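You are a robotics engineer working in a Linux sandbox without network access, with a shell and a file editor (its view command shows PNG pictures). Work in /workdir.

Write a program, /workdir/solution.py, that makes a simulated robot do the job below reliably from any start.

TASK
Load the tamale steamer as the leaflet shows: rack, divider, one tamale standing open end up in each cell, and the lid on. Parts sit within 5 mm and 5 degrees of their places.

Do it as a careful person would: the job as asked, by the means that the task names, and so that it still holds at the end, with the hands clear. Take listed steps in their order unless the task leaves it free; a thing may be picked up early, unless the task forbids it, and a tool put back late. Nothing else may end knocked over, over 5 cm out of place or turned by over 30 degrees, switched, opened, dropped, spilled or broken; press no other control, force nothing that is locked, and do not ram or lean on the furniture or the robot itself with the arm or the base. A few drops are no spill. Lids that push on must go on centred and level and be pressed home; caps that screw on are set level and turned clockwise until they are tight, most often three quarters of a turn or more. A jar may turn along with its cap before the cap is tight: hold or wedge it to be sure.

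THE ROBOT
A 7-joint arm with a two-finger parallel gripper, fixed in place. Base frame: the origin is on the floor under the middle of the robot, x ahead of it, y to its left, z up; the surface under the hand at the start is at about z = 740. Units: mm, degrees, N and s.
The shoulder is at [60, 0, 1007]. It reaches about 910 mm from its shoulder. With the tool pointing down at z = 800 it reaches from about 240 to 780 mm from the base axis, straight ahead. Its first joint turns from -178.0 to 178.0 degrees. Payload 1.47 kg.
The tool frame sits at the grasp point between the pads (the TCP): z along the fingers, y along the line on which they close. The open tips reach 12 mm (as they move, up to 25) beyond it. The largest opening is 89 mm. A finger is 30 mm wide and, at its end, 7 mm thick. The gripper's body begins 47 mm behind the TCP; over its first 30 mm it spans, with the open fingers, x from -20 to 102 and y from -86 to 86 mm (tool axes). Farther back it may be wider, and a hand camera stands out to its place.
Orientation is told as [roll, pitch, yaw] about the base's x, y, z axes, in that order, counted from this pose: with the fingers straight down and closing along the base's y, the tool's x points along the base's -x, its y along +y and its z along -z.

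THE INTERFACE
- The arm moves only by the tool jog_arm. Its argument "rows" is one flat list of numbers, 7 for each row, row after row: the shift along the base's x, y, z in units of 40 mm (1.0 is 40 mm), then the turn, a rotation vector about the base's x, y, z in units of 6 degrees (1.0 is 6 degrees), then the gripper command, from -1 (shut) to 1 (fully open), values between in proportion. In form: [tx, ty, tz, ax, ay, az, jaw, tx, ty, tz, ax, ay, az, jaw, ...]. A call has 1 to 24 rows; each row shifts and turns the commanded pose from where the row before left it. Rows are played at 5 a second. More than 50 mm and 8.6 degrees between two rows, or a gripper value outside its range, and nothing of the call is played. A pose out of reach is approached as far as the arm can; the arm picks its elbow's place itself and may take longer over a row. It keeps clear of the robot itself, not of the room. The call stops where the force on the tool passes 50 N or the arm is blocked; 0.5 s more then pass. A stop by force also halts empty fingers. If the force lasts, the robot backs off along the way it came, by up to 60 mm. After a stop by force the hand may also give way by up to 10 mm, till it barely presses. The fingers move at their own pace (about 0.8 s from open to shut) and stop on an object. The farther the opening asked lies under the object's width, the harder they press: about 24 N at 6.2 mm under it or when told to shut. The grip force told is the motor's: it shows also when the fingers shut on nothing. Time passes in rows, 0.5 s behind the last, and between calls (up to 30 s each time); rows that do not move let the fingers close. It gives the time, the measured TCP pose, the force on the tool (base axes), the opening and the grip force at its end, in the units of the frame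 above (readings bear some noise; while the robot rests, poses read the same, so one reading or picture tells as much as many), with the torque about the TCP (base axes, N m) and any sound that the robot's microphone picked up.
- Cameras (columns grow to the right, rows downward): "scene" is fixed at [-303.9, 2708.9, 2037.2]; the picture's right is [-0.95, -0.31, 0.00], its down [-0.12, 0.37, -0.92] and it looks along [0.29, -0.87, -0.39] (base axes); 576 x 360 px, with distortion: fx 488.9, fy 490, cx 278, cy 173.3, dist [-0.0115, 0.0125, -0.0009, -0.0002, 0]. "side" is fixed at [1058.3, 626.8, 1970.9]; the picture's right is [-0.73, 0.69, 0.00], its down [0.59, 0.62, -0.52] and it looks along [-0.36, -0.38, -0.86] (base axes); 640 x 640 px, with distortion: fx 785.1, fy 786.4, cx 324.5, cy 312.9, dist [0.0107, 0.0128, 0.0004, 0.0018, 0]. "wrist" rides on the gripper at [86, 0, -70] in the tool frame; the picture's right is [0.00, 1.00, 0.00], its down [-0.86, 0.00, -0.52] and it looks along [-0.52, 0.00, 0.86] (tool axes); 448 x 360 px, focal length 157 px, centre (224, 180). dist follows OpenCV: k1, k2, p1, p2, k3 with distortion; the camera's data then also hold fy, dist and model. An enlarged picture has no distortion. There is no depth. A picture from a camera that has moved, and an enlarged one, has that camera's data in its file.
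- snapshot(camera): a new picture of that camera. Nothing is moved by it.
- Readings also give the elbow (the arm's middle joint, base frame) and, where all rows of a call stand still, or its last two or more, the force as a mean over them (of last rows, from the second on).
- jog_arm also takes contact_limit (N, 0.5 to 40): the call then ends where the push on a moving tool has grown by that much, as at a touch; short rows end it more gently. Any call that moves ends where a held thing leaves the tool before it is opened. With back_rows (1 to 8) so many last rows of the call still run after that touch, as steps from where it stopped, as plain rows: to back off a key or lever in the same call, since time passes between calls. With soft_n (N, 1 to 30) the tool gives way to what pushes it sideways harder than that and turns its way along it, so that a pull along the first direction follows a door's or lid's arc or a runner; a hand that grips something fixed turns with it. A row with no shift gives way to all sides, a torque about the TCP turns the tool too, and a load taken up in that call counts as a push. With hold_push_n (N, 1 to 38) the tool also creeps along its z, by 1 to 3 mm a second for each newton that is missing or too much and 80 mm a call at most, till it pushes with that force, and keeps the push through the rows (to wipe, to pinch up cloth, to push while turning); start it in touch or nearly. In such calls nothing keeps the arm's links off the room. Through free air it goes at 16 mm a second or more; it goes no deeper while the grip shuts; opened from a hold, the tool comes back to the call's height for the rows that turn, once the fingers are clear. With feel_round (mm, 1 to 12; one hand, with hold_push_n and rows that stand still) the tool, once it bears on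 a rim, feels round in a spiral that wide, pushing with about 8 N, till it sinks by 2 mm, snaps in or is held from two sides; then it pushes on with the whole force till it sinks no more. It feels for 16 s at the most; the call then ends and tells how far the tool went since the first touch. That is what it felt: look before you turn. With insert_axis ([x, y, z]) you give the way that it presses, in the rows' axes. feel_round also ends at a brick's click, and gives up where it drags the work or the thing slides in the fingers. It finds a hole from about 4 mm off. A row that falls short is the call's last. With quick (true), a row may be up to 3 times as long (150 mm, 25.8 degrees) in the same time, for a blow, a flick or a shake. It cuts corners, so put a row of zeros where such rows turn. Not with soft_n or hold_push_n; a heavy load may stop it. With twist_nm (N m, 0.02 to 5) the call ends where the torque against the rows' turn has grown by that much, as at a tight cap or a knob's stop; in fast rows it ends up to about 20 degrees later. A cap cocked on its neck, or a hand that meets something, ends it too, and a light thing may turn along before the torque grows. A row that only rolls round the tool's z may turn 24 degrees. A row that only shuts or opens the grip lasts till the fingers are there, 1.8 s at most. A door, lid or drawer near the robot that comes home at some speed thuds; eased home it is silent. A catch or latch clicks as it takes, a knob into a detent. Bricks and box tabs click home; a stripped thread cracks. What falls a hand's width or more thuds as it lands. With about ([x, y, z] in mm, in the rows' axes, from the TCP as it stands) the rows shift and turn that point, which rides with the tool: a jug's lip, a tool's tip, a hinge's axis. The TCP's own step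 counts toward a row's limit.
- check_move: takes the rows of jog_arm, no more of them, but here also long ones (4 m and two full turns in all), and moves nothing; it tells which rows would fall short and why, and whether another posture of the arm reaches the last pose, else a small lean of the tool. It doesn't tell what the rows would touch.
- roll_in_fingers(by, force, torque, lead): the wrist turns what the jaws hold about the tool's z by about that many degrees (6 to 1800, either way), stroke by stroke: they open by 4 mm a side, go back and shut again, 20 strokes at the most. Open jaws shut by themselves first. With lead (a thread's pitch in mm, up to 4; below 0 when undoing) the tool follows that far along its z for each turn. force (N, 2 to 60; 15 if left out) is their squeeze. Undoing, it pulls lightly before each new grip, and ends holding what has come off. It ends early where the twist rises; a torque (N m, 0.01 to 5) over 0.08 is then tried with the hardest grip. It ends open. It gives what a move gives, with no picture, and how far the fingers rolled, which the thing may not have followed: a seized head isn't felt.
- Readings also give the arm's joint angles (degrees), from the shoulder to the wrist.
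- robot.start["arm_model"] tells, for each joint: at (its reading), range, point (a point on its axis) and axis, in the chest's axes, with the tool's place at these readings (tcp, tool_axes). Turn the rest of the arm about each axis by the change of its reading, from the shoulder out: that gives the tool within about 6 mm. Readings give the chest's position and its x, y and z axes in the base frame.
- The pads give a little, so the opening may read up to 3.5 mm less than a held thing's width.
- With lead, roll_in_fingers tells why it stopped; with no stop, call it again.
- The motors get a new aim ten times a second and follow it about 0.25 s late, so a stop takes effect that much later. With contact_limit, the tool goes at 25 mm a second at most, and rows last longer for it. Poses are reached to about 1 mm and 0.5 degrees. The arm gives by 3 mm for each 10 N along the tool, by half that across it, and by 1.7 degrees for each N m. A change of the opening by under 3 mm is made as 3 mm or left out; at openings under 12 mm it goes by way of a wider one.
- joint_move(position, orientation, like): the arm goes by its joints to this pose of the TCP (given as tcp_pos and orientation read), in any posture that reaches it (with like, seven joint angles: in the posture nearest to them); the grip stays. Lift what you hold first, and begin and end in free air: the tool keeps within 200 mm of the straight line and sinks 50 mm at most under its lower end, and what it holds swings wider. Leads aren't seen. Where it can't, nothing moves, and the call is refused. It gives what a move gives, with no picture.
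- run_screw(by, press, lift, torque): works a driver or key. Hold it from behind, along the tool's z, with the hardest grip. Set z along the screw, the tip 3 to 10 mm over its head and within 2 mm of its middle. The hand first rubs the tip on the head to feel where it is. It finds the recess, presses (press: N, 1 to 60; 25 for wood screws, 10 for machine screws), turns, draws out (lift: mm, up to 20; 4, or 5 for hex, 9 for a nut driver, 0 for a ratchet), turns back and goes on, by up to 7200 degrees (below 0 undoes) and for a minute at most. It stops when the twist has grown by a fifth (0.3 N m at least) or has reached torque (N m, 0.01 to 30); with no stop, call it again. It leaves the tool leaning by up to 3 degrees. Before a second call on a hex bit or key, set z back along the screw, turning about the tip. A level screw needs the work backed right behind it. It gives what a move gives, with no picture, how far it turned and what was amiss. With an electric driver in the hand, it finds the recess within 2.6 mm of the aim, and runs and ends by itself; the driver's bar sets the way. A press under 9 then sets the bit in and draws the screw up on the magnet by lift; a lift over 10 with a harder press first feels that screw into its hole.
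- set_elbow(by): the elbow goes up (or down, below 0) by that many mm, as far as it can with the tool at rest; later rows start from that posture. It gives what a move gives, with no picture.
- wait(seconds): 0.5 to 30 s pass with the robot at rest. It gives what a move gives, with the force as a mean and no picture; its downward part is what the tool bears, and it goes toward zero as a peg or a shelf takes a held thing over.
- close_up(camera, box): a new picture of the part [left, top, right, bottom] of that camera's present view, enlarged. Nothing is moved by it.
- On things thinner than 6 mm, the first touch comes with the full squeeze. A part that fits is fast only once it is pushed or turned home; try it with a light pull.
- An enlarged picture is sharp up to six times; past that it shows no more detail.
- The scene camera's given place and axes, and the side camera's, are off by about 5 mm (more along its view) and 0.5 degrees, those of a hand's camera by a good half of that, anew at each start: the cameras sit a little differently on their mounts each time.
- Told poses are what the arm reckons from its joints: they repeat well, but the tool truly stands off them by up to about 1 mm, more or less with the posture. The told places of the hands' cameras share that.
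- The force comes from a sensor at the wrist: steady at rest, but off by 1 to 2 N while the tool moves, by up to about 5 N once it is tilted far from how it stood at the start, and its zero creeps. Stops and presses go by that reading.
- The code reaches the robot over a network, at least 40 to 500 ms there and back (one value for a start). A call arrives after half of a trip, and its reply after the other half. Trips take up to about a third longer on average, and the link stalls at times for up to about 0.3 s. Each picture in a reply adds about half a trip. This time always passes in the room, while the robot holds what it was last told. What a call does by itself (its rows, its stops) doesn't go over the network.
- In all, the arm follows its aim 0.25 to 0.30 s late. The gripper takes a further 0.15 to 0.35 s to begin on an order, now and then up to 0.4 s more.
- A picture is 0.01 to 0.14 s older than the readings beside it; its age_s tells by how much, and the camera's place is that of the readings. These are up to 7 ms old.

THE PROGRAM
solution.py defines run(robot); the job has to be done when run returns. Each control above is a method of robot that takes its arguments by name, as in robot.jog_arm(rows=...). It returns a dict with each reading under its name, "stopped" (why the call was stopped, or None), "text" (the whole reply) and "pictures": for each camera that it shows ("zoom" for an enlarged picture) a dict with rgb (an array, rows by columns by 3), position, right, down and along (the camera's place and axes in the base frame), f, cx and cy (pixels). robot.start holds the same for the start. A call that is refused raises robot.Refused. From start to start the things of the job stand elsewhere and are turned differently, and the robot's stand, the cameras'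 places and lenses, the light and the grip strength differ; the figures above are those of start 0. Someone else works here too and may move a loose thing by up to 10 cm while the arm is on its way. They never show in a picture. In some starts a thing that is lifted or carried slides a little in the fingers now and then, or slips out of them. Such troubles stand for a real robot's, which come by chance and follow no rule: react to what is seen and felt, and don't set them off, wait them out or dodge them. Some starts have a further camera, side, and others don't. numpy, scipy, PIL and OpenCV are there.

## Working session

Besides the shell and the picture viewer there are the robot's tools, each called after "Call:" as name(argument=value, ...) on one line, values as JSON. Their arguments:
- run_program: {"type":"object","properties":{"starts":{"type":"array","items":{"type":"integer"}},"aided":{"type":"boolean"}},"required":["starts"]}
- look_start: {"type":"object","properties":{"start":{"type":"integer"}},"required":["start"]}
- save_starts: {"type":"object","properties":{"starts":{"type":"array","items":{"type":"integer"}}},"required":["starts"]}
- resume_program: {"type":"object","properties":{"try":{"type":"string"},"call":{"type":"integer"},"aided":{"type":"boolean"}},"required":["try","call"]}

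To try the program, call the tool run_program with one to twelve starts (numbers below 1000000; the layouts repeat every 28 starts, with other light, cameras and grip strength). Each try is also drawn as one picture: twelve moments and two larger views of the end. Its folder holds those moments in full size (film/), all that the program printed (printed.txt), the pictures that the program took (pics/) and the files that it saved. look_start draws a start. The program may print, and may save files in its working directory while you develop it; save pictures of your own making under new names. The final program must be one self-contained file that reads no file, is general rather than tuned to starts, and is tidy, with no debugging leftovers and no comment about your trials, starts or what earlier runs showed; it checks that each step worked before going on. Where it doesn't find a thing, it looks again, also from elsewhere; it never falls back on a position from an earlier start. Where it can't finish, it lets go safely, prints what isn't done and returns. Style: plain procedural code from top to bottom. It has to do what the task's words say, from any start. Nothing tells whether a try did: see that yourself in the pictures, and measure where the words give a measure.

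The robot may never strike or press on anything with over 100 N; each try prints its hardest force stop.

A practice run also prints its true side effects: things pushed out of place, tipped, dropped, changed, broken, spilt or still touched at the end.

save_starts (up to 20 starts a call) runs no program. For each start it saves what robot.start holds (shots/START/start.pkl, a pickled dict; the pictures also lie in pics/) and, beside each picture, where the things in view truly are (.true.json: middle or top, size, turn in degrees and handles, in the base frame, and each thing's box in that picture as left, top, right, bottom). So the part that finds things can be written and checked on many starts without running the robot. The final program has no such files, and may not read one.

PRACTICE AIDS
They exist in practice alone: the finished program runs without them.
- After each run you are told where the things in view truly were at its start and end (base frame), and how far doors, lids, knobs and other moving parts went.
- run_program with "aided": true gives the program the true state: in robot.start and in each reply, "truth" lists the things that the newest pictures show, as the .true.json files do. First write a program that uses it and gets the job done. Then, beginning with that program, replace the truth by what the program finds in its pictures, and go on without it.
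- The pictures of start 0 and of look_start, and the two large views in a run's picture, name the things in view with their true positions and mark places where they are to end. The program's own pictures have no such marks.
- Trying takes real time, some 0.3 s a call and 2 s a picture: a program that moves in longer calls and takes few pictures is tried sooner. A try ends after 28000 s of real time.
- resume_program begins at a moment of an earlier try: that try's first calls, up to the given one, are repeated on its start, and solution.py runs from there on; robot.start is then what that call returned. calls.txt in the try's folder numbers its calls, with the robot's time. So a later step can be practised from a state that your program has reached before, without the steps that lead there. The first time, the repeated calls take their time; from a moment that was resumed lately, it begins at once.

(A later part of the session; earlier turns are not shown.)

```bash
cd /workdir && cat src/50_finding.py
```

```text
# ---------------------------------------------------------------- finding things

# How far a thing may be off in nudge's six steps.
ON_LEVEL = np.array([8, 8, 0, 0, 0, 5.0])
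NEARLY_LEVEL = np.array([8, 8, 1.5, 1, 1, 5.0])
ON_ITS_SIDE = np.array([8, 0.7, 8, 0.7, 5, 1.5])
ANY_WAY = np.array([6, 6, 6, 5, 5, 5.0])

# For the search of the whole table: the turns tried, the grid's step, the blur and the least fit that counts.
SWEEPS = {"leaflet": (range(-30, 31, 5), 12, 3.0, 0.6), "board": (range(-30, 31, 5), 12, 3.0, 0.5),
          "pot": ([0], 6, 1.5, 0.5), "lid": ([0], 6, 1.5, 0.6), "rack": ([0], 6, 1.5, 0.5),
          "divider": (np.arange(7) * CELL_ANGLE / 7, 7, 1.5, 0.33)}
ROUGH_SHAPES = {"rack": "deck"}
# The least fit that counts from close by.
FALLEN_FITS = {"rack": 0.35, "divider": 0.35, "lid": 0.5}
CLOSE_FITS = {"rack": 0.3, "divider": 0.3, "lid": 0.3, "tamale": 0.22}


def tamales(world):
    return [name for name in world["things"] if kind_of(name) == "tamale"]


def in_pot(world, pose):
    return apart(pose, world["things"]["pot"]) < POT_RADIUS


def support_at(world, point):
    """The height of the board or the table under a point."""
    x, y, _ = apply(inv(world["things"]["board"]), point[None])[0]
    return TABLE_Z + BOARD_HEIGHT * (abs(x) < BOARD_HALF_X and abs(y) < BOARD_HALF_Y)


def seats(world, kind, cells=range(CELLS)):
    """The poses that the leaflet gives a part, with all the turns in which it looks the same."""
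    pot, deck = world["things"]["pot"], POT_FLOOR + RACK_DECK
    if kind == "rack":
        return turned(raised(pot, POT_FLOOR), (0, 180))
    if kind == "divider":
        return turned(raised(pot, deck), 180 + np.arange(CELLS) * CELL_ANGLE)
    if kind == "lid":
        return turned(raised(pot, POT_HEIGHT - LID_LIP), range(0, 360, 15))
    return [pot @ turn("z", cell * CELL_ANGLE) @ upright(CELL_RADIUS, 0, deck + TAMALE_LENGTH / 2, yaw)
            for cell in cells for yaw in (0, 180)]


def seated(world, name, cells=range(CELLS)):
    """Whether a part was last seen in its place."""
    kind, pose = kind_of(name), world["things"][name]
    if kind == "lid":
        pose = pose @ turn("z", heading(world["things"]["pot"][:, 0]) - heading(pose[:, 0]))
    misses = np.array([mismatch(pose, seat) for seat in seats(world, kind, cells)])
    return bool((misses < (3.5, 3.0)).all(1).any())


def within_rim(world, view):
    return masked(view, cover(view, apply(world["things"]["pot"], circle(POT_BORE, POT_HEIGHT, 36)), 0))


def beside_pot(world, view):
    body = np.vstack([circle(POT_RADIUS, z, 36) for z in (0, POT_HEIGHT)])
    return masked(view, 1 - cover(view, apply(world["things"]["pot"], body)))


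def table_places(step, nearest=220):
    places = grid(900, step) + SHOULDER + (0, 0, TABLE_Z)
    return places[places[:, 0] > nearest]


def sweep_table(world, views, kind):
    """Finds an upright thing where it was before, or else anywhere on the table. Returns its pose, or None."""
    yaws, step, blur, least = SWEEPS[kind]
    shape = ROUGH_SHAPES.get(kind, kind)
    play = ON_LEVEL if kind in ("pot", "board", "leaflet") else ANY_WAY
    if kind in world["things"]:
        pose, quality = best_fit(views, shape, [world["things"][kind]], grid(6, 2), play, blur=1.0)
        if quality > least + 0.1:
            return pose
    places = table_places(step, 500 if kind == "leaflet" else 220)
    if kind == "board":
        places = places[apply(inv(world["things"]["leaflet"]), places)[:, 0] < 0]
    scores = np.array([match(views, shape, turn("z", yaw), places, blur, 56, from_above=True) for yaw in yaws])
    fits = []
    for _ in range(6):
        k, place = np.unravel_index(scores.argmax(), scores.shape)
        scores[:, np.linalg.norm(places - places[place], axis=1) < 35] = -1
        guesses = turned(upright(*places[place], yaws[k]), range(-60, 61, 4) if kind == "pot" else (-4, 0, 4))
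        fits.append(best_fit(views, shape, guesses, grid(1.5 * step, step / 3), play, keep=1, blur=1.0))
    pose, quality = max(fits, key=lambda fit: fit[1])
    return pose if quality > least else None


def view_from_above(world, pose, height, angles):
    """Takes the camera over a pose, with its side turned by the first of the angles that the arm can manage."""
    for angle in angles:
        for lean in (0, 10, 20, 30):
            side = upright(*pose[:3, 3], bearing(pose) + angle)
            tool = side @ shift(0, 0, height) @ hand_down(0, lean) @ shift(-50, 0, 0)
            if room(world, [tool], world["opening"])[0] > 25:
                return travel(world, tool)
    raise Mishap("the camera can't be brought over a thing")


def look_from_two_sides(world, spot, height, margin=4):
    """Two close views of what lies within a hand's width of a spot."""
    views = []
    for side in (-1, 1):
        view_from_above(world, spot, height, (75 * side, 45 * side, 15 * side))
        views.append(photograph(world, "pot", raised(spot, -POT_HEIGHT), margin))
    return views


def fit_closely(views, kind, pose):
    """Fits a steel part, which may be a little off this pose and turned about its own axis, to close views."""
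    play = NEARLY_LEVEL if tilt(pose) < 3 else ANY_WAY
    guesses = turned(pose, np.arange(-25, 26, 5) if kind == "divider" else (-1, 0, 1))
    pose, quality = best_fit(views, ROUGH_SHAPES.get(kind, kind), guesses, grid(14, 2), play)
    if kind == "rack":
        return best_fit(views, kind, turned(pose, np.arange(-90, 90, 1.5)), grid(3, 1), play)
    return pose, quality


def tumbled(kind, steepest):
    """Poses of a part in all the ways it can be tilted, with its broadest part centred on the origin."""
    middle = shift(0, 0, -{"rack": RACK_DECK, "divider": VANE_HEIGHT / 2, "lid": LID_EDGE}[kind])
    return [turn("z", yaw) @ turn("y", lean) @ turn("z", roll) @ middle
            for lean in range(0, steepest + 1, 11)
            for yaw in np.linspace(0, 360, 1 + int(33 * np.sin(np.radians(lean))), endpoint=False)
            for roll in np.arange(4 if kind == "divider" else 1) * CELL_ANGLE / 4]


def search_poses(views, kind, guesses, places):
    """Tries each guess at each place and refines the likeliest. Returns the best pose and how well it fits."""
    shape, peaks = ROUGH_SHAPES.get(kind, kind), []
    blur = 4 * views[0]["f"] / np.linalg.norm(places.mean(0) - views[0]["camera"][:3, 3])
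    for guess in guesses:
        scores = match(views, shape, guess, places, blur, 64, from_above=True)
        peaks.append((scores.max(), shift(*places[scores.argmax()]) @ guess))
    nearby = np.vstack([grid(9, 3) + (0, 0, z) for z in range(-12, 13, 4)])
    fits = [best_fit(views, shape, [nudge(pose, (0, 0, 0, *lean)) for lean in grid(6, 4)], nearby, ANY_WAY, 2, blur / 2)
            for _, pose in sorted(peaks, key=lambda peak: -peak[0])[:25]]
    return fit_closely(views, kind, max(fits, key=lambda fit: fit[1])[0])


def find_fallen_part(world, kind, table_views, pot_views):
    """Finds a steel part that lies in any way: in or on the pot, or else where the table has most changed."""
    places = np.vstack([grid(66, 10) + world["things"]["pot"][:3, 3] + (0, 0, z) for z in range(30, 200, 11)])
    pose, quality = search_poses(pot_views, kind, tumbled(kind, 88), places)
    places, edges, showing = table_places(10), 0, 0.3
    for view in table_views:
        layers = cv2.GaussianBlur(np.dstack([new_edges(view) * view["free"], view["free"]]), (0, 0), 16)
        values = sample(layers, project(view, places + (0, 0, 60)))
        edges, showing = edges + values[:, 0], showing + values[:, 1]
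    for _ in range(3):
        if quality > FALLEN_FITS[kind]:
            break
        spot = places[np.argmax(edges / showing)]
        edges[np.linalg.norm(places - spot, axis=1) < 130] = 0
        views = look_from_two_sides(world, raised(shift(*spot), 60), 220, margin=25)
        guesses = [raised(guess, -underside(kind, guess)) for guess in tumbled(kind, 154)]
        pose, quality = search_poses(views, kind, guesses, spot + grid(110, 9))
    if quality <= FALLEN_FITS[kind]:
        raise Mishap(f"the {kind} is not to be seen")
    return pose


def husk_in(world, view):
    """An image that is 1 where the view has the colour of a corn husk."""
    husk = (view["yellow"] > world["white"] + 0.22).astype(np.float32)
    return cv2.morphologyEx(husk, cv2.MORPH_CLOSE, np.ones((3, 3)))


def husk_share(world, views, pose):
    """How much of a tamale's picture has the husk's colour."""
    covers = [cover(view, outline(view, "tamale", pose), 0) * view["free"] for view in views]
    husk = sum((area * husk_in(world, view)).sum() for area, view in zip(covers, views))
    return husk / (sum(area.sum() for area in covers) + 1)


def add_tamale(world, pose):
    world["seen"] += 1
    world["things"][f"tamale {world['seen']}"] = pose


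def stray_husk(world, views, tried):
    """The view and the pixel of the thickest patch of husk that no known tamale explains, or None."""
    patches = []
    for view in views:
        left = husk_in(world, view) * view["free"]
        for name in ("leaflet", *tamales(world)):
            left *= 1 - cover(view, outline(view, kind_of(name), world["things"][name]))
        for point in tried:
            left *= 1 - cover(view, point + circle(45, 0, 12))
        depths = cv2.distanceTransform(left.astype(np.uint8), cv2.DIST_L2, 3)
        for row, column in zip(*np.nonzero((depths == cv2.dilate(depths, np.ones((9, 9)))) & (depths > 2))):
            point = point_at(view, column + 1j * row, TABLE_Z + 30)
            thickness = depths[row, column] * np.linalg.norm(point - view["camera"][:3, 3]) / view["f"]
            if thickness > 9 and point[0] > 180 and 200 < np.linalg.norm((point - SHOULDER)[:2]) < 900:
                patches.append((thickness, view, column + 1j * row))
    return max(patches, key=lambda patch: patch[0])[1:] if patches else None


def find_flat_tamales(world, views):
    """Finds the tamales that lie flat on the board or on the table."""
    tried = []
    while len(tamales(world)) < CELLS and len(tried) < 25 and (patch := stray_husk(world, views, tried)):
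        point = point_at(*patch, TABLE_Z + 30)
        point = point_at(*patch, support_at(world, point) + TAMALE_THICKNESS / 2)
        guesses = [lying(*point, yaw) for yaw in range(0, 360, 12)]
        pose, quality = best_fit(views, "tamale", guesses, grid(50, 4), ON_ITS_SIDE, blur=1.5)
        known = any(apart(pose, world["things"][name]) < 30 for name in tamales(world))
        if quality > 0.33 and husk_share(world, views, pose) > 0.75 and not known:
            add_tamale(world, pose)
        else:
            tried.append(point)


def find_stray_tamales(world, views):
    """Looks closely, from two sides, at each patch of husk that is left, for a tamale that lies in any way."""
    tried = []
    while len(tamales(world)) < CELLS and len(tried) < 4 and (patch := stray_husk(world, views, tried)):
        inside = in_pot(world, shift(*point_at(*patch, TABLE_Z + 125)))
        heights = TABLE_Z + (np.arange(85, 166, 10) if inside else np.arange(16, 77, 10))
        spot = shift(*point_at(*patch, heights.mean()))
        close_views = look_from_two_sides(world, spot, 190)
        offsets = np.vstack([grid(49, 7) + point_at(*patch, z) - spot[:3, 3] for z in heights])
        guesses = [lying(*spot[:3, 3], yaw, pitch, roll) for pitch in (-30, -15, 0, 15, 30, 50, 70, 90)
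                   for yaw in range(0, 360, 15) for roll in (0, 90)]
        pose, quality = best_fit(close_views, "tamale", guesses, offsets, ANY_WAY, keep=10, blur=3.0)
        guesses = [guess for end in turned(pose, (0, 180), "x") for guess in turned(end, range(0, 360, 20))]
        pose, quality = best_fit(close_views, "tamale", guesses, grid(6, 3), ANY_WAY, keep=6)
        if tilt(pose) < 5 and not inside:
            foot = support_at(world, pose[:3, 3])
            pose = upright(*pose[:2, 3], foot + TAMALE_LENGTH / 2, heading(pose[:, 0]))
            pose, quality = best_fit(close_views, "tamale", turned(pose, (0, 180)), grid(6, 1.5), ON_LEVEL)
        known = any(mismatch(pose, world["things"][name])[0] < 22 for name in tamales(world))
        if quality > 0.3 and husk_share(world, close_views, pose) > 0.6 and not known:
            add_tamale(world, pose)
        else:
            tried.append(spot[:3, 3])


def note_pose(world, name, pose):
    """Takes note of where a thing is; what is packed goes with the pot."""
    for part in world["packed"] if name == "pot" else []:
        world["things"][part] = pose @ inv(world["things"]["pot"]) @ world["things"][part]
    world["things"][name] = pose


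def look_into_pot(world, height=115):
    """Measures the pot from two sides, and the tamales that stand in its cells. Returns the views."""
    views = look_from_two_sides(world, raised(world["things"]["pot"], POT_HEIGHT), height)
    pose, quality = best_fit(views, "pot", turned(world["things"]["pot"], (-3, 0, 3)), grid(10, 2), ON_LEVEL)
    for name in tamales(world):
        if in_pot(world, world["things"][name]):
            del world["things"][name]
    if quality > 0.45:
        note_pose(world, "pot", pose)
    inner = [within_rim(world, view) for view in views]
    for cell in range(CELLS if "divider" in world["packed"] else 0):
        guesses = [guess for seat in seats(world, "tamale", [cell]) for guess in turned(seat, (-8, 0, 8))]
        pose, quality = best_fit(inner, "tamale", guesses, grid(8, 1.5), ON_LEVEL, blur=1.0)
        if quality > 0.3 and husk_share(world, inner, pose) > 0.4:
            add_tamale(world, pose)
    return views


def survey(world):
    """Looks the table over, from other places than the last time, and finds all but the tamales. Returns the views."""
    reach, swing = ((500, -8), (420, 8))[world["surveys"] % 2]
    world["surveys"] += 1
    views = []
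    for angle in (36, 3, -35):
        travel(world, shift(*SHOULDER) @ turn("z", angle + swing) @ shift(reach, 0, TABLE_Z + 450) @ hand_down(0, 15))
        views.append(close_up(world, np.tile(world["lens"]["size"], 2) * (0.138, 0, 0.862, 0.723)))
        views[-1]["first shades"] = world["first shades"].setdefault((reach, angle), views[-1]["shades"])
    for kind in SWEEPS:
        if kind in world["packed"]:
            continue
        if (pose := sweep_table(world, views, kind)) is not None:
            note_pose(world, kind, pose)
        elif kind not in world["things"] and kind not in world["places"]:
            raise Mishap(f"the {kind} is not to be seen")
    world["places"] = world["places"] or {part: world["things"][part] for part in HOLDS}
    return views


def find_everything(world):
    table_views = [beside_pot(world, view) for view in survey(world)]
    for name in tamales(world):
        del world["things"][name]
    find_flat_tamales(world, table_views)
    fallen = [part for part in HOLDS if part not in world["things"]]
    pot_views = look_into_pot(world, 190 if fallen else 115)
    for part in fallen:
        world["things"][part] = find_fallen_part(world, part, table_views, pot_views)
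    if "divider" in world["packed"] and not in_pot(world, world["things"]["lid"]):
        find_stray_tamales(world, [within_rim(world, view) for view in pot_views] + table_views)


def calibrate(world):
    """Finds the camera's white from the rack's deck, and how it sits on the hand from the deck's holes."""
    views = survey(world)
    rack, holes = world["things"]["rack"], rack_holes()
    deck = apply(rack, circle(66, RACK_DECK, 24))
    shades = np.hstack([sample(view["yellow"], project(view, deck)) for view in views])
    world["white"] = np.median(shades[shades != 0])
    views, fits = [], []
    for yaw, lean in ((-90, 25), (-90, 0), (0, 0), (90, 0), (90, 25)):
        tool = upright(*rack[:3, 3], bearing(rack) + yaw) @ shift(-lean, 0, 215) @ hand_down(0, lean)
        if room(world, [tool], world["opening"])[0] > 20:
            travel(world, tool)
            views.append(photograph(world, "rack", rack))
            rack = inspect(world, "rack", rack, views[-1])
            fits.append(rack)
    seen = [project(view, apply(fit, holes)) for view, fit in zip(views, fits)]

    def errors(values):
        points = apply(nudge(rack, values[6:]), holes)
        misses = np.hstack([project({**view, "camera": nudge(view["camera"], values[:6])}, points) - pixels
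                            for view, pixels in zip(views, seen)])
        height = points[:, 2].mean() - TABLE_Z - RACK_DECK
        return np.r_[misses.real, misses.imag, values[:3], 10 * values[3:6], 3 * height]

    if len(views) < 3 or np.std((result := least_squares(errors, np.zeros(12))).fun) > 1.2:
        raise Mishap("the views of the rack don't agree")
    world["mount"] = result.x[:6]


def inspect(world, name, pose, view=None):
    """Measures, from close by, a thing that should be at about this pose."""
    kind = kind_of(name)
    view = view or photograph(world, kind, pose)
    if kind != "lid" and in_pot(world, pose) and pose[2, 3] < TABLE_Z + 90:
        view = within_rim(world, view)
    if kind == "tamale":
        axis = "z" if tilt(pose) < 45 else "y" if abs(pose[2, 1]) > 0.7 else "x"
        ends = turned(pose, (0, 180), axis) if 60 < tilt(pose) < 120 else [pose]
        guesses = [guess for end in ends for side in turned(end, (0, 180)) for guess in turned(side, (-6, 0, 6), axis)]
        play = ON_LEVEL if tilt(pose) < 3 else ON_ITS_SIDE if abs(pose[2, 1]) > 0.995 else ANY_WAY / 2
        pose, quality = best_fit([view], kind, guesses, grid(10, 1.5), play)
    else:
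        pose, quality = fit_closely([view], kind, pose)
    if quality < CLOSE_FITS[kind]:
        raise Mishap(f"the {kind} is not where it should be")
    return pose


def inspect_grip(world):
    """Measures how the carried thing sits in the fingers: it may have slid or swung between the pads."""
    kind, tool, pose = kind_of(world["held"]), world["tool"], world["tool"] @ world["grip"]
    views = [photograph(world, kind, pose)]
    across = world["grip"][1, :3] ** 2
    play = np.r_[1.5 - 0.5 * across, 0.3 + 1.2 * across]
    if kind != "tamale":
        play[5] = 3
    guesses = turned(pose, np.arange(-24, 25, 2) if kind in ("rack", "divider") else [0])
    pose, quality = best_fit(views, kind, guesses, np.zeros((1, 3)), 0.7 * play, keep=5)
    pads = tool @ shift(0, 0, 12)
    guesses = [swung @ inv(pads) @ pose for swung in turned(pads, np.arange(-15, 16, 1.5), "y")]
    slid, slid_quality = best_fit(views, kind, guesses, grid(14, 1, (tool[:3, 0], tool[:3, 2])), play, keep=6, blur=1.5)
    if max(quality, slid_quality) < CLOSE_FITS[kind]:
        raise Mishap(f"the {kind} is not in the fingers as it should be")
    world["grip"] = inv(tool) @ (slid if slid_quality > quality + 0.04 else pose)


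def inspect_pot(world):
    """Makes sure, with a thing held over it, that the pot is still in its place."""
    kind, pot = kind_of(world["held"]), world["things"]["pot"]
    view = photograph(world, "pot", pot, margin=4)
    if kind != "divider":
        view = masked(view, 1 - cover(view, outline(view, kind, world["tool"] @ world["grip"]), 3))
    pose = best_fit([view], "pot", [pot], grid(6, 1.5), ON_LEVEL * (1, 1, 1, 1, 1, 0))[0]
    evidence, showing = agreement(view, outline(view, "pot", pose), np.zeros((1, 3)), 0.0)[:, 0]
    if showing > 10 and (evidence < 0.3 * showing or apart(pose, pot) > 4):
        raise Mishap("the pot is not where it was")
```

```bash
cd /workdir && cat src/60_job.py
```

```text
# ---------------------------------------------------------------- planning a move

def post_grasps(height, leans):
    """Tool poses in a steel part's frame that take its post, tube or knob, in groups by their lean."""
    return [[shift(0, 0, height + 12 * np.sin(np.radians(lean))) @ hand_down(yaw, lean) @ shift(0, 0, -12)
             for yaw in range(0, 360, 15)] for lean in leans]


def vane_grasps():
    """Tool poses in the divider's frame that take a vane by its lower corner."""
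    return [[turn("z", cell * CELL_ANGLE) @ shift(70, 0, 19) @ hand_down(90 + 90 * side, side * lean) @ shift(0, 0, -12)
             for cell in range(CELLS) for side in (-1, 1)] for lean in (130, 110, 150, 90)]


def end_grasps():
    """Tool poses in a tamale's frame that take its open end by the flat sides."""
    return [[shift(0, 0, 32) @ hand_down(yaw, side * lean) @ shift(0, 0, -13) for yaw in (0, 180) for side in (-1, 1)]
            for lean in (0, 10, 20)]


def side_grasps(leans):
    """Tool poses in a tamale's frame that take it by the middle; up to 90 they lean from its open end."""
    return [[shift(0, 0, 3) @ hand_down(yaw, lean) @ shift(0, 0, -14.5) for yaw in range(0, 360, 90)] for lean in leans]


def width_in(kind, grasp):
    """The width of a thing between the fingers."""
    if kind == "tamale":
        return TAMALE_WIDTH if abs(grasp[0, 1]) > 0.7 else TAMALE_THICKNESS
    return HOLDS[kind][1] if np.hypot(*(grasp @ (0, 0, 12, 1))[:2]) < 40 else 2 * VANE_HALF


def backed_off(tools, distance):
    """Tool poses moved as nearly upwards as is possible between their own fingers."""
    tools = np.array(tools)
    way = (0, 0, 1) - tools[..., :3, 1] * tools[..., 2:3, 1]
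    tools[..., :3, 3] += distance * way / np.maximum(np.linalg.norm(way, axis=-1, keepdims=True), 0.5)
    return tools


def headroom(world, kind, pose):
    """How far a thing is lifted from a pose to be clear of its neighbours, or of the pot's rim."""
    return max(45, TABLE_Z + POT_HEIGHT + 20 - underside(kind, pose)) if in_pot(world, pose) else 50


def hand_room(world, name, tools, width, height):
    """The clearance of the barely open hand at each tool pose and on its way up from there."""
    gaps = room(world, tools, width + 5.5, [name])
    for distance in (height, height / 2):
        left = gaps > 0
        gaps[left] = np.minimum(gaps[left], room(world, backed_off(tools[left], distance), width + 5.5, [name]))
    return gaps


def plan(world, name, grasp_groups, goals, merits, margin):
    """The best grasp, from the first group that allows any, and the goal to go with it; None if there is none."""
    kind, pose, goals = kind_of(name), world["things"][name], np.array(goals)
    for grasps in grasp_groups if len(goals) else []:
        options = []
        for grasp in grasps:
            if (pose @ grasp)[2, 2] > -0.5:
                continue
            width = width_in(kind, grasp)
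            tools = [pose @ grasp @ shift(0, 0, -back) for back in (0, APPROACH / 2, APPROACH)]
            gap = room(world, [*tools, raised(tools[0], headroom(world, kind, pose))], width + 5.5, [name]).min()
            if gap < 1:
                continue
            gaps = hand_room(world, name, goals @ grasp, width, max(90, headroom(world, kind, goals[0])))
            wrists = np.abs(inverse(world["arm"], [pose @ grasp, *goals @ grasp])[0][:, 6])
            scores = min(gap, 8) + np.minimum(gaps, 3 * margin) + merits - 0.02 * wrists[0] - 0.04 * wrists[1:]
            options += [(score, grasp, goal) for score, goal in zip(scores[gaps > margin], goals[gaps > margin])]
        if options:
            return max(options, key=lambda option: option[0])[1:]
    return None


def free_poses(world, name, poses, margin):
    """Those of the poses in which a thing is well clear of the others, and its gaps there."""
    spheres, poses = load_spheres(kind_of(name)), np.array(poses)
    gaps = gap_to_things(world, apply(poses, spheres[:, :3]), spheres[:, 3], (name, "board", "table"))
    return poses[gaps > margin], gaps[gaps > margin]


def plan_standing_up(world, name):
    """A tamale is stood up on the board, where it can then be taken from above."""
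    board, steps = world["things"]["board"], range(-120, 121, 40)
    goals, gaps = free_poses(world, name, [board @ upright(x, y, BOARD_HEIGHT + TAMALE_LENGTH / 2, yaw)
                                              for x in steps for y in steps for yaw in range(0, 360, 20)], 20)
    next_gaps = [hand_room(world, name, goals @ grasp, 55, 80) for grasp in end_grasps()[0][::2]]
    gaps = np.minimum(gaps, np.maximum(*next_gaps))
    merits = np.minimum(gaps, 35) - 0.03 * np.linalg.norm(goals[:, :2, 3] - world["things"][name][:2, 3], axis=1)
    return plan(world, name, side_grasps((70, 75, 80, 85, 90)), goals[gaps > 10], merits[gaps > 10], 12)


def plan_laying_down(world, name):
    """A tamale that can't be stood up as it lies is laid on the board, within easy reach, open end away."""
    board, height = world["things"]["board"], BOARD_HEIGHT + TAMALE_THICKNESS / 2
    for rolls, rise in (((0, 180), 0), ((90, 270), 7)):
        goals, gaps = free_poses(world, name, [board @ lying(x, y, height + rise, yaw, 0, roll) for roll in rolls
                                                  for x in range(-90, 91, 20) for y in range(-120, 121, 20)
                                                  for yaw in (0, 25)], 14)
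        reaches = np.linalg.norm(goals[:, :2, 3] - SHOULDER[:2], axis=1)
        leans = (80, 90, 70, 100, 110, -90, -80, -100, -70, -110, 55, 125)
        if choice := plan(world, name, side_grasps(leans), goals, np.minimum(gaps, 30) - np.abs(reaches - 520) / 10, 4):
            return choice
    return None


def plan_tamale(world, name):
    """An upright tamale goes into the first free cell, or is set right in its own; any other is stood up first."""
    pose = world["things"][name]
    if tilt(pose) > 35:
        return plan_standing_up(world, name) or plan_laying_down(world, name)
    others = [world["things"][other] for other in tamales(world) if other != name]
    free = [cell for cell in range(CELLS) if all(apart(seats(world, "tamale", [cell])[0], other) > 35 for other in others)]
    own = [cell for cell in free if apart(seats(world, "tamale", [cell])[0], pose) < 25]
    return plan(world, name, end_grasps(), seats(world, "tamale", (own + free)[:1]), np.array([8, 0]), 1)


def plan_setting_out(world, name, grasp_groups, poses):
    """A part is set down, turned as in one of the poses, on the stretch of table where the parts first stood."""
    corners = np.array([place[:3, 3] for place in world["places"].values()])
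    spots = [np.array([a, b, 4 - a - b]) @ corners / 4 for a in range(5) for b in range(5 - a)]
    goals, gaps = free_poses(world, name, [upright(x, y, TABLE_Z - underside(name, pose), yaw) @ pose
                                           for pose in poses for x, y, _ in spots for yaw in range(0, 360, 20)], 15)
    reaches = np.linalg.norm(goals[:, :2, 3] - SHOULDER[:2], axis=1)
    return plan(world, name, grasp_groups, goals, np.minimum(gaps, 40) - np.abs(reaches - 540) / 5, 8)


def plan_part(world, name):
    """A steel part goes into its place. One that has fallen over is stood up first, an upturned divider in two steps."""
    choice = plan(world, name, post_grasps(HOLDS[name][0], range(0, 41, 5)), seats(world, name), 0, 3)
    if not choice and name in SIDE_HOLDS:
        choice = plan_setting_out(world, name, post_grasps(*SIDE_HOLDS[name]), [np.eye(4)])
    if not choice and name == "divider":
        on_its_side = turned(turn("y", 90), (np.arange(CELLS) + 0.5) * CELL_ANGLE)
        choice = plan_setting_out(world, name, vane_grasps(), on_its_side)
    return choice


def plan_move(world, name):
    """The grasp and the goal of a thing's next move; None if it can't be taken."""
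    return plan_tamale(world, name) if kind_of(name) == "tamale" else plan_part(world, name)


# ---------------------------------------------------------------- handling

def best_opening(world, name, tool, width):
    """The opening that leaves the fingers most room between a thing and its neighbours."""
    return max((width + extra for extra in (30, 22, 15, 10, 5.5)),
               key=lambda opening: min((opening - width) / 2, room(world, [tool], opening, [name])[0]))


def pinch_gently(world, width):
    """Closes on a tamale just firmly enough to carry it: a hard grip would crush it."""
    opening, squeeze = world["opening"], world["squeeze"][width]
    for _ in range(4):
        set_opening(world, width - squeeze)
        if 3.3 < world["grip force"] < 8:
            world["squeeze"][width] = squeeze
            return
        squeeze += np.clip((5.3 - world["grip force"]) / 3, -2, 1.2)
        set_opening(world, opening)
    raise Mishap("the tamale can't be gripped gently")


def take_hold(world, name, tool, width):
    """Goes from just short of a thing to the tool pose, makes sure that the thing is still there, and grips it."""
    kind, pose = kind_of(name), world["things"][name]
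    if jog(world, tool, 8, contact_limit=3):
        raise Mishap(f"the fingers touched something on their way to the {kind}")
    if tilt(pose) < 100 and not in_pot(world, pose) and apart(inspect(world, name, pose), pose) > 5:
        raise Mishap(f"the {kind} has moved")
    if kind == "tamale":
        pinch_gently(world, width)
    else:
        set_opening(world, 0)
        if abs(world["opening"] - width + 1.5) > 4:
            raise Mishap(f"the fingers missed the {kind}")


def pick_up(world, name, grasp):
    kind, pose = kind_of(name), world["things"][name]
    tool, width = pose @ grasp, width_in(kind, grasp)
    opening = best_opening(world, name, tool, width)
    travel(world, tool @ shift(0, 0, -APPROACH))
    set_opening(world, opening)
    try:
        take_hold(world, name, tool, width)
    except Mishap:
        set_opening(world, opening)
        jog(world, tool @ shift(0, 0, -APPROACH), 15)
        raise
    world.update(held=name, width=width, grip=inv(grasp), home=world["things"].pop(name))
    if jog(world, raised(world["aim"], headroom(world, kind, pose)), 15):
        raise Mishap(f"the {kind} caught on something")


def lower(world, goal):
    """Lowers the carried thing until it is borne. Returns how far above the goal it came to rest."""
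    tool = goal @ inv(world["grip"])
    touch = {"tamale": 2.5, "rack": 4, "divider": 8, "lid": 6}[kind_of(world["held"])]
    if not jog(world, raised(tool, 7), 8, contact_limit=touch):
        jog(world, raised(tool, -7), 1.2, contact_limit=touch)
    return world["tool"][2, 3] - tool[2, 3]


def let_go(world, goal):
    name, world["held"] = world["held"], None
    world["things"][name] = goal
    set_opening(world, best_opening(world, name, world["tool"], world["width"]))
    if jog(world, backed_off(world["tool"], 90), 15):
        raise Mishap("the hand caught on something")


def come_alongside(world, tool):
    """Raises a load beside the pot, away from the table's edge, to cross the rim on the level from there."""
    side = np.sign(world["tool"][1, 3] - world["things"]["pot"][1, 3])
    distance = 130 if kind_of(world["held"]) == "tamale" else 210
    middle = raised(world["things"]["pot"], tool[2, 3] - TABLE_Z)[:3, 3]
    for angle in (75, 90, 105, 120):
        beside = tool.copy()
        beside[:3, 3] = middle + (turn("z", side * angle) @ (distance + 15, 0, 0, 0))[:3]
        if room(world, [beside], world["opening"])[0] > 20:
            return travel(world, beside)


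def put_down(world, goal):
    kind = kind_of(world["held"])
    above = raised(goal, headroom(world, kind, goal))
    if in_pot(world, goal) and not in_pot(world, world["home"]):
        come_alongside(world, above @ inv(world["grip"]))
    travel(world, above @ inv(world["grip"]))
    for _ in range(3):
        inspect_grip(world)
        if in_pot(world, goal):
            inspect_pot(world)
        travel(world, above @ inv(world["grip"]))
        if lower(world, goal) < 4.5:
            return let_go(world, goal)
        jog(world, above @ inv(world["grip"]), 15)
    raise Mishap(f"the {kind} doesn't go down into its place")


def move(world, name, choice):
    """Looks at a thing from close by, takes it where the plan says, and measures it if it is then in the pot."""
    travel(world, world["things"][name] @ choice[0] @ shift(0, 0, -APPROACH))
    world["things"][name] = inspect(world, name, world["things"].pop(name))
    if not (choice := plan_move(world, name)):
        raise Mishap(f"the {kind_of(name)} can't be taken as it lies")
    grasp, goal = choice
    pick_up(world, name, grasp)
    put_down(world, goal)
    if in_pot(world, goal):
        world["things"][name] = inspect(world, name, world["things"].pop(name))


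def back_off(world):
    """After a mishap: returns what is held to where it came from, and takes the hand clear."""
    if world["held"]:
        jog(world, raised(world["tool"], 15), 15)
        try:
            put_down(world, world["home"])
        except Mishap:
            if world["held"]:
                jog(world, raised(world["tool"], -250), 5, contact_limit=4)
                let_go(world, world["tool"] @ world["grip"])
    jog(world, backed_off(world["tool"], np.clip(TABLE_Z + 260 - world["tool"][2, 3], 0, 150)), 20)
    set_opening(world, FULL_OPENING)


# ---------------------------------------------------------------- the job

def fit_part(world, name):
    """Puts the rack, the divider or the lid in its place."""
    for _ in range(6):
        if seated(world, name):
            return world["packed"].append(name)
        if not (choice := plan_move(world, name)):
            raise Mishap(f"the {name} can't be taken as it lies")
        move(world, name, choice)
    raise Mishap(f"the {name} doesn't sit right")


def fill_cells(world):
    """Stands a tamale in each cell. Strays go first, then the one that is upright, then the nearest."""
    for _ in range(4 * CELLS):
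        if sum(seated(world, name) for name in tamales(world)) == CELLS:
            look_into_pot(world)
            if sum(seated(world, name) for name in tamales(world)) == CELLS:
                return
        poses = {name: world["things"][name] for name in tamales(world) if not seated(world, name)}
        for name in sorted(poses, key=lambda name: (not in_pot(world, poses[name]), -round(poses[name][2, 3] / 25),
                                                    np.linalg.norm(poses[name][:2, 3]))):
            if choice := plan_move(world, name):
                move(world, name, choice)
                break
        else:
            raise Mishap("no tamale is left that can be taken" if poses else "a tamale is missing")
        if len(tamales(world)) < CELLS:
            find_everything(world)
    raise Mishap("the tamales don't stay in their places")


def persist(world, step, *arguments, tries=7):
    """Does a step; after each mishap it backs off, finds everything anew and goes on from there."""
    for attempt in range(tries):
        try:
            if attempt and step not in (calibrate, find_everything):
                find_everything(world)
            return step(world, *arguments)
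        except (Mishap, world["robot"].Refused) as mishap:
            print(f"Mishap: {mishap}.")
            back_off(world)
    raise Mishap("it went wrong too often")


def run(robot):
    world = {"robot": robot, "arm": read_arm_model(robot.start), "things": {}, "places": {}, "packed": [], "held": None, "jaw": 1.0,
             "mount": np.zeros(6), "white": None, "seen": 0, "surveys": 0, "first shades": {},
             "squeeze": {TAMALE_WIDTH: 3.8, TAMALE_THICKNESS: 4.0}}
    note(world, robot.start)
    picture = robot.start["pictures"]["wrist"]
    world["lens"] = {**camera_of(picture), "size": np.array(picture["rgb"].shape[1::-1])}
    world["lens"]["camera"] = inv(world["tool"]) @ world["lens"]["camera"]
    left = ["rack", "divider", "tamales", "lid"]
    try:
        jog(world, raised(world["tool"], max(0, TABLE_Z + 360 - world["tool"][2, 3])))
        persist(world, calibrate)
        persist(world, find_everything)
        while left:
            if left[0] == "tamales":
                persist(world, fill_cells, tries=12)
            else:
                persist(world, fit_part, left[0])
            left.pop(0)
        jog(world, raised(world["tool"], 60))
        print("The steamer is loaded.")
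    except (Mishap, robot.Refused) as mishap:
        print(f"Stopped, as {mishap}. Not done: {', '.join(left)}.")
```

```bash
cd /workdir && cat src/dev_tail.py src/dev_drop.py /tmp/d.py dev.py tr.sh mk.sh
```

```text
# ======================================================== development logging (not part of the final program)
import pickle, time, sys, traceback
_LOG=[]; _F=open('trace.txt','w'); _W={}
def _p(*a): print(*a,file=_F,flush=True)
def _truth(truth):
    out={}; k=0
    for t in truth or []:
        x,y,z=t['centre']; yaw=t['yaw']; n=t['name'].split()[-1]; f=t['foot_top_z'][0]
        if n=='tamale': out[f'tamale {k}']=upright(x,y,z,yaw)@turn('x',-t['tilt']); k+=1
        elif t['tilt']>8 and n in('rack','divider','lid'): out[n]=upright(x,y,z,yaw)@turn('x',-t['tilt'])@shift(0,0,-t['size'][2]/2)
        elif n=='divider': out[n]=upright(x,y,f,yaw+180)@shift(-4.35,0,0)
        elif n in('pot','rack','lid'): out[n]=upright(x,y,f,yaw)
    return out
class _Proxy:
    def __init__(s,r): s.r=r; s.start=r.start; s.Refused=r.Refused; s.n=0; s.truth=None
    def __getattr__(s,name):
        def call(**k):
            s.n+=1
            try: r=getattr(s.r,name)(**k)
            except s.Refused as e: _p(s.n,name,'REFUSED',e); raise
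            w=_W['w']; who=sys._getframe(1); chain=[]
            while who and len(chain)<3:
                if who.f_code.co_name not in('<lambda>','call','_wrapped','close_up','photograph'): chain.append(who.f_code.co_name)
                who=who.f_back
            if name=='close_up':
                s.truth=r.get('truth'); _LOG.append(dict(n=s.n,tag='<'.join(chain),pic=r['pictures']['zoom'],tool=w['tool'],w=w['opening'],truth=s.truth,held=w['held'],grip=w.get('grip'),things=dict(w['things']),mount=w['mount'],white=w['white'],packed=list(w['packed']),fits=[]))
                _p(s.n,'PIC',len(_LOG)-1,_LOG[-1]['tag'])
            else:
                _p(s.n,f"{r['time_s']:.1f}",'<'.join(chain),r['tcp_pos'],r['orientation'],'F',r['wrist_force'],'w',r['grip_width'],r['finger_force'],f"cmd {(w['jaw']+1)*44.4:.1f}",'q',np.round(r['joint angles']).astype(int).tolist(),(r['stopped'] or '')[:60],*[l for l in r['text'].split('\n') if any(x in l for x in('heard','leant','slid'))])
            return r
        return call
_best_fit=best_fit
def best_fit(views,kind,*a,**k):
    t0=time.process_time(); pose,q=_best_fit(views,kind,*a,**k); who=sys._getframe(1).f_code.co_name; s=''
    T=[v for n,v in _truth(_W['w']['robot'].truth).items() if kind_of(n)==kind.replace('deck','rack')]
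    if T:
        t=min(T,key=lambda v:np.linalg.norm(v[:3,3]-pose[:3,3])); ax=2 if tilt(t)>45 else 0
        per={'divider':CELL_ANGLE,'lid':1e-3}.get(kind,180 if ax==0 else 360)
        s=f"err {np.round(pose[:3,3]-t[:3,3],1).tolist()} yaw {wrap(heading(pose[:,ax])-heading(t[:,ax]),per):.1f} tilt {tilt(pose):.1f}/{tilt(t):.0f}"
    if who!='search_poses' and (who!='sweep_table' or (q>.35 and kind not in('board','leaflet'))): _p('    fit',who,kind,f'q {q:.2f}',np.round(pose[:3,3],1).tolist(),s,f'{time.process_time()-t0:.1f}s')
    if _LOG: _LOG[-1]['fits'].append((who,kind,pose,q))
    return pose,q
_plan_move=plan_move
def plan_move(world,name):
    t0=time.process_time(); c=_plan_move(world,name)
    _p('    plan',name,c and (np.round(c[1][:3,3]).tolist(),'tilt',round(tilt(c[1])),'lean',round(180-tilt(c[0]))),f'{time.process_time()-t0:.1f}s'); return c
_note=note
def note(world,reply,aim=None): _W['w']=world; return _note(world,reply,aim)
_back_off=back_off
def back_off(world): _p('MISHAP',sys.exc_info()[1]); return _back_off(world)
_run=run
def run(robot):
    try: _run(_Proxy(robot))
    except KeyError as e: print(e) if "dev stop" in str(e) else traceback.print_exc(file=sys.stdout)
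    except Exception: traceback.print_exc(file=sys.stdout)
    _p('mount',_W['w']['mount'].round(2),'white',_W['w']['white'],_W['w']['squeeze']); pickle.dump(_LOG,open('log.pkl','wb'))

_come=come_alongside
def come_alongside(world,tool):
    _come(world,tool); kind=kind_of(world['held'])
    if not _W.get('drops'):
        if 'drops' in _W and STOP(world): _p('STOP'); raise KeyError('dev stop')
        _W.setdefault('drops',list(DROPS[int(abs(world['things']['pot'][1,3])*7+world['things']['pot'][0,3]//40)%len(DROPS)] if isinstance(DROPS[0],list) else DROPS))
    if _W['drops'] and _W['drops'][0][0]==kind and sum(seated(world,n) for n in tamales(world))>=(_W['drops'][0][2:] or [0])[0]:
        d=_W['drops'].pop(0)[1]; d=np.random.uniform(*d) if isinstance(d,tuple) else d
        c=world['things']['pot'][:2,3]; g=world['aim'].copy(); u=g[:2,3]-c; g[:2,3]=c+u/np.linalg.norm(u)*d
        jog(world,g,30); _p('DROP',kind,round(d)); print('DROP',kind,round(d)); world['held']=None; set_opening(world,world['width']+8); set_opening(world,world['width']+8); raise Mishap('dropped')
DROPS=[('rack',(100,170)),('rack',(25,90)),('divider',(100,160)),('divider',(25,90))]
STOP=lambda w: w['held'].startswith('tamale')
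import pickle, time, glob, sys
from PIL import Image
import numpy as np
np.set_printoptions(precision=2,suppress=True,linewidth=170)
for _f in sorted(glob.glob('/workdir/src/[0-9]*.py')): exec(compile(open(_f).read(),_f,'exec'))
inv=np.linalg.inv
def truth_things(truth):
    out={}; k=0
    for t in truth:
        x,y,z=t['centre']; yaw=t['yaw']; n=t['name'].split()[-1]; f=t['foot_top_z'][0]
        if n=='tamale': out[f'tamale {k}']=upright(x,y,z,yaw)@turn('x',-t['tilt']); k+=1
        elif n=='divider': out[n]=upright(x,y,f,yaw+180)@shift(-4.35,0,0)
        elif n=='leaflet': out[n]=upright(x,y,f,yaw+90)@shift(-96.5,0,0)
        elif n=='board': out[n]=upright(x,y,f,yaw+90)
        elif n in('pot','rack','lid'): out[n]=upright(x,y,f,yaw)
    return out
def near(T,P): return min([v for k,v in T.items() if 'tamale' in k],key=lambda v:np.linalg.norm(v[:3,3]-P[:3,3]))
def load(run): return pickle.load(open(f'/workdir/runs/{run}/log.pkl','rb'))
def V(e,mount=None): return dict(read_view(dict(mount=e.get('mount',np.zeros(6)) if mount is None else mount,tool=e['tool'],opening=e['w']),e['pic']),rgb=e['pic']['rgb'])
def draw(view,items,sc=2,gamma=.7,mask=True):
    im=cv2.resize((255*(view['rgb']/255.)**gamma).astype(np.uint8),None,fx=sc,fy=sc,interpolation=cv2.INTER_CUBIC)
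    if mask:
        for c in cv2.findContours(cv2.resize(view['free'],None,fx=sc,fy=sc).astype(np.uint8),cv2.RETR_LIST,cv2.CHAIN_APPROX_SIMPLE)[0]: cv2.polylines(im,[c],True,(255,0,255),1)
    for it in items:
        kind,pose=it[:2]; col=it[2] if len(it)>2 else (0,255,0)
        p=(project(view,outline(view,kind,pose))+.5+.5j)*sc-.5-.5j
        for a,b in p:
            a,b=a+(b-a)*.2,a+(b-a)*.8
            if max(abs(a),abs(b))<1e4: cv2.line(im,(int(a.real*16),int(a.imag*16)),(int(b.real*16),int(b.imag*16)),col,1,cv2.LINE_AA,4)
    return im
def sheet(ims,n,out='/tmp/a.png',labels=None):
    h,w=ims[0].shape[:2]; ims=[cv2.resize(i,(w,h)) for i in ims]
    for i,l in zip(ims,labels or []): cv2.putText(i,str(l),(4,16),0,.5,(255,255,0),1)
    while len(ims)%n: ims.append(ims[0]*0)
    Image.fromarray(np.vstack([np.hstack(ims[i:i+n]) for i in range(0,len(ims),n)])).save(out)
def diff(A,B):
    D=inv(B)@A; return np.r_[D[:3,3],Rotation.from_matrix(D[:3,:3]).as_rotvec(degrees=True)]
def all_truth(run):
    T={}
    for e in load(run)[:4][::-1]: T.update({k:v for k,v in truth_things(e['truth']).items() if 'tamale' not in k})
    st=int(run.split('start')[1])%28
    for f in glob.glob(f'/workdir/shots/{st}/pics/*.true.json'):
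        import json; j=json.load(open(f)); j=j if isinstance(j,list) else j.get('things',[])
        for k,v in truth_things([t for t in j if t['name'].split()[-1] in('board','leaflet')]).items(): T.setdefault(k,v)
    return T
RUNS=['009_start8','009_start1','010_start2']+[r.split('/')[-1] for r in sorted(glob.glob('/workdir/runs/011_*'))]
def cal_run(run):
    E=[e for e in load(run) if e['tag']=='rack']; views=[V(e) for e in E]; R=truth_things(E[0]['truth'])['rack']
    fits=[best_fit([v],'rack',[R@turn('z',a) for a in(-2,0,2)],grid(9,1.5),np.diag([5,5,5,1,1,3.]),keep=1,blur=1)[0] for v in views]
    m,p,r=calibrate({},views,fits); return m,diff(p,R),r
def fit_consts(kind,names,groups,freedom,reaches=(4,3,2,2,1.5,1.5)):
    G=globals(); x=np.array([G[n] for n in names],float); x0=x.copy(); n=len(x)
    def setp(x): G.update(zip(names,x))
    for reach in reaches:
        A=np.eye(n)*.3; b=(x0-x)*.3; tot=[]
        for g in groups:
            setp(x); g[1]=refine(g[0],kind,g[1],freedom,(reach+2,reach)); H=np.zeros((n+len(freedom),)*2); H[n:,n:]=np.eye(len(freedom)); h=np.zeros(len(H))
            for v in g[0]:
                setp(x); pc=outline_from(v,kind,g[1]); m0,n0=pieces_in_view(v,apply(g[1],pc)); o,w=edge_offsets(v,m0,n0,reach); J=[]; tot.append([w.mean(),np.sqrt((w*o**2).sum()/(w.sum()+1e-9))])
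                for i in range(n):
                    setp(x+.01*np.eye(n)[i]); m,_=pieces_in_view(v,apply(g[1],outline_from(v,kind,g[1]))); J.append(((m-m0)/n0).real/.01 if len(m)==len(m0) else 0*o)
                for f in freedom: J.append(((pieces_in_view(v,apply(nudge(g[1],f/100),pc))[0]-m0)/n0).real*100)
                J=np.array(J); H+=J*w@J.T; h+=J@(w*o)
            K=H[:n,n:]@inv(H[n:,n:]); A+=H[:n,:n]-K@H[n:,:n]; b+=h[:n]-K@h[n:]
        x=x+np.linalg.solve(A,b)
    setp(x); print(kind,dict(zip(names,x.round(2).tolist())),np.mean(tot,0),np.sqrt(np.diag(inv(A))))
#!/bin/bash
# tr.sh run from to : compact trace
grep -v "fit sweep_table\|fit find_flat" /workdir/runs/$1/trace.txt | sed -e 's/<persist//; s/<fill_cells//; s/<fit_part//; s/, /,/g' | awk -v a=$2 -v b=$3 '/^[0-9]+ /{n=$1} n>=a && n<=b' | cut -c1-${4:-190}
#!/bin/bash
cd /workdir; cat src/[0-9]*.py ${1:+$@} > solution.py; python3 -m py_compile solution.py && wc -l solution.py
```

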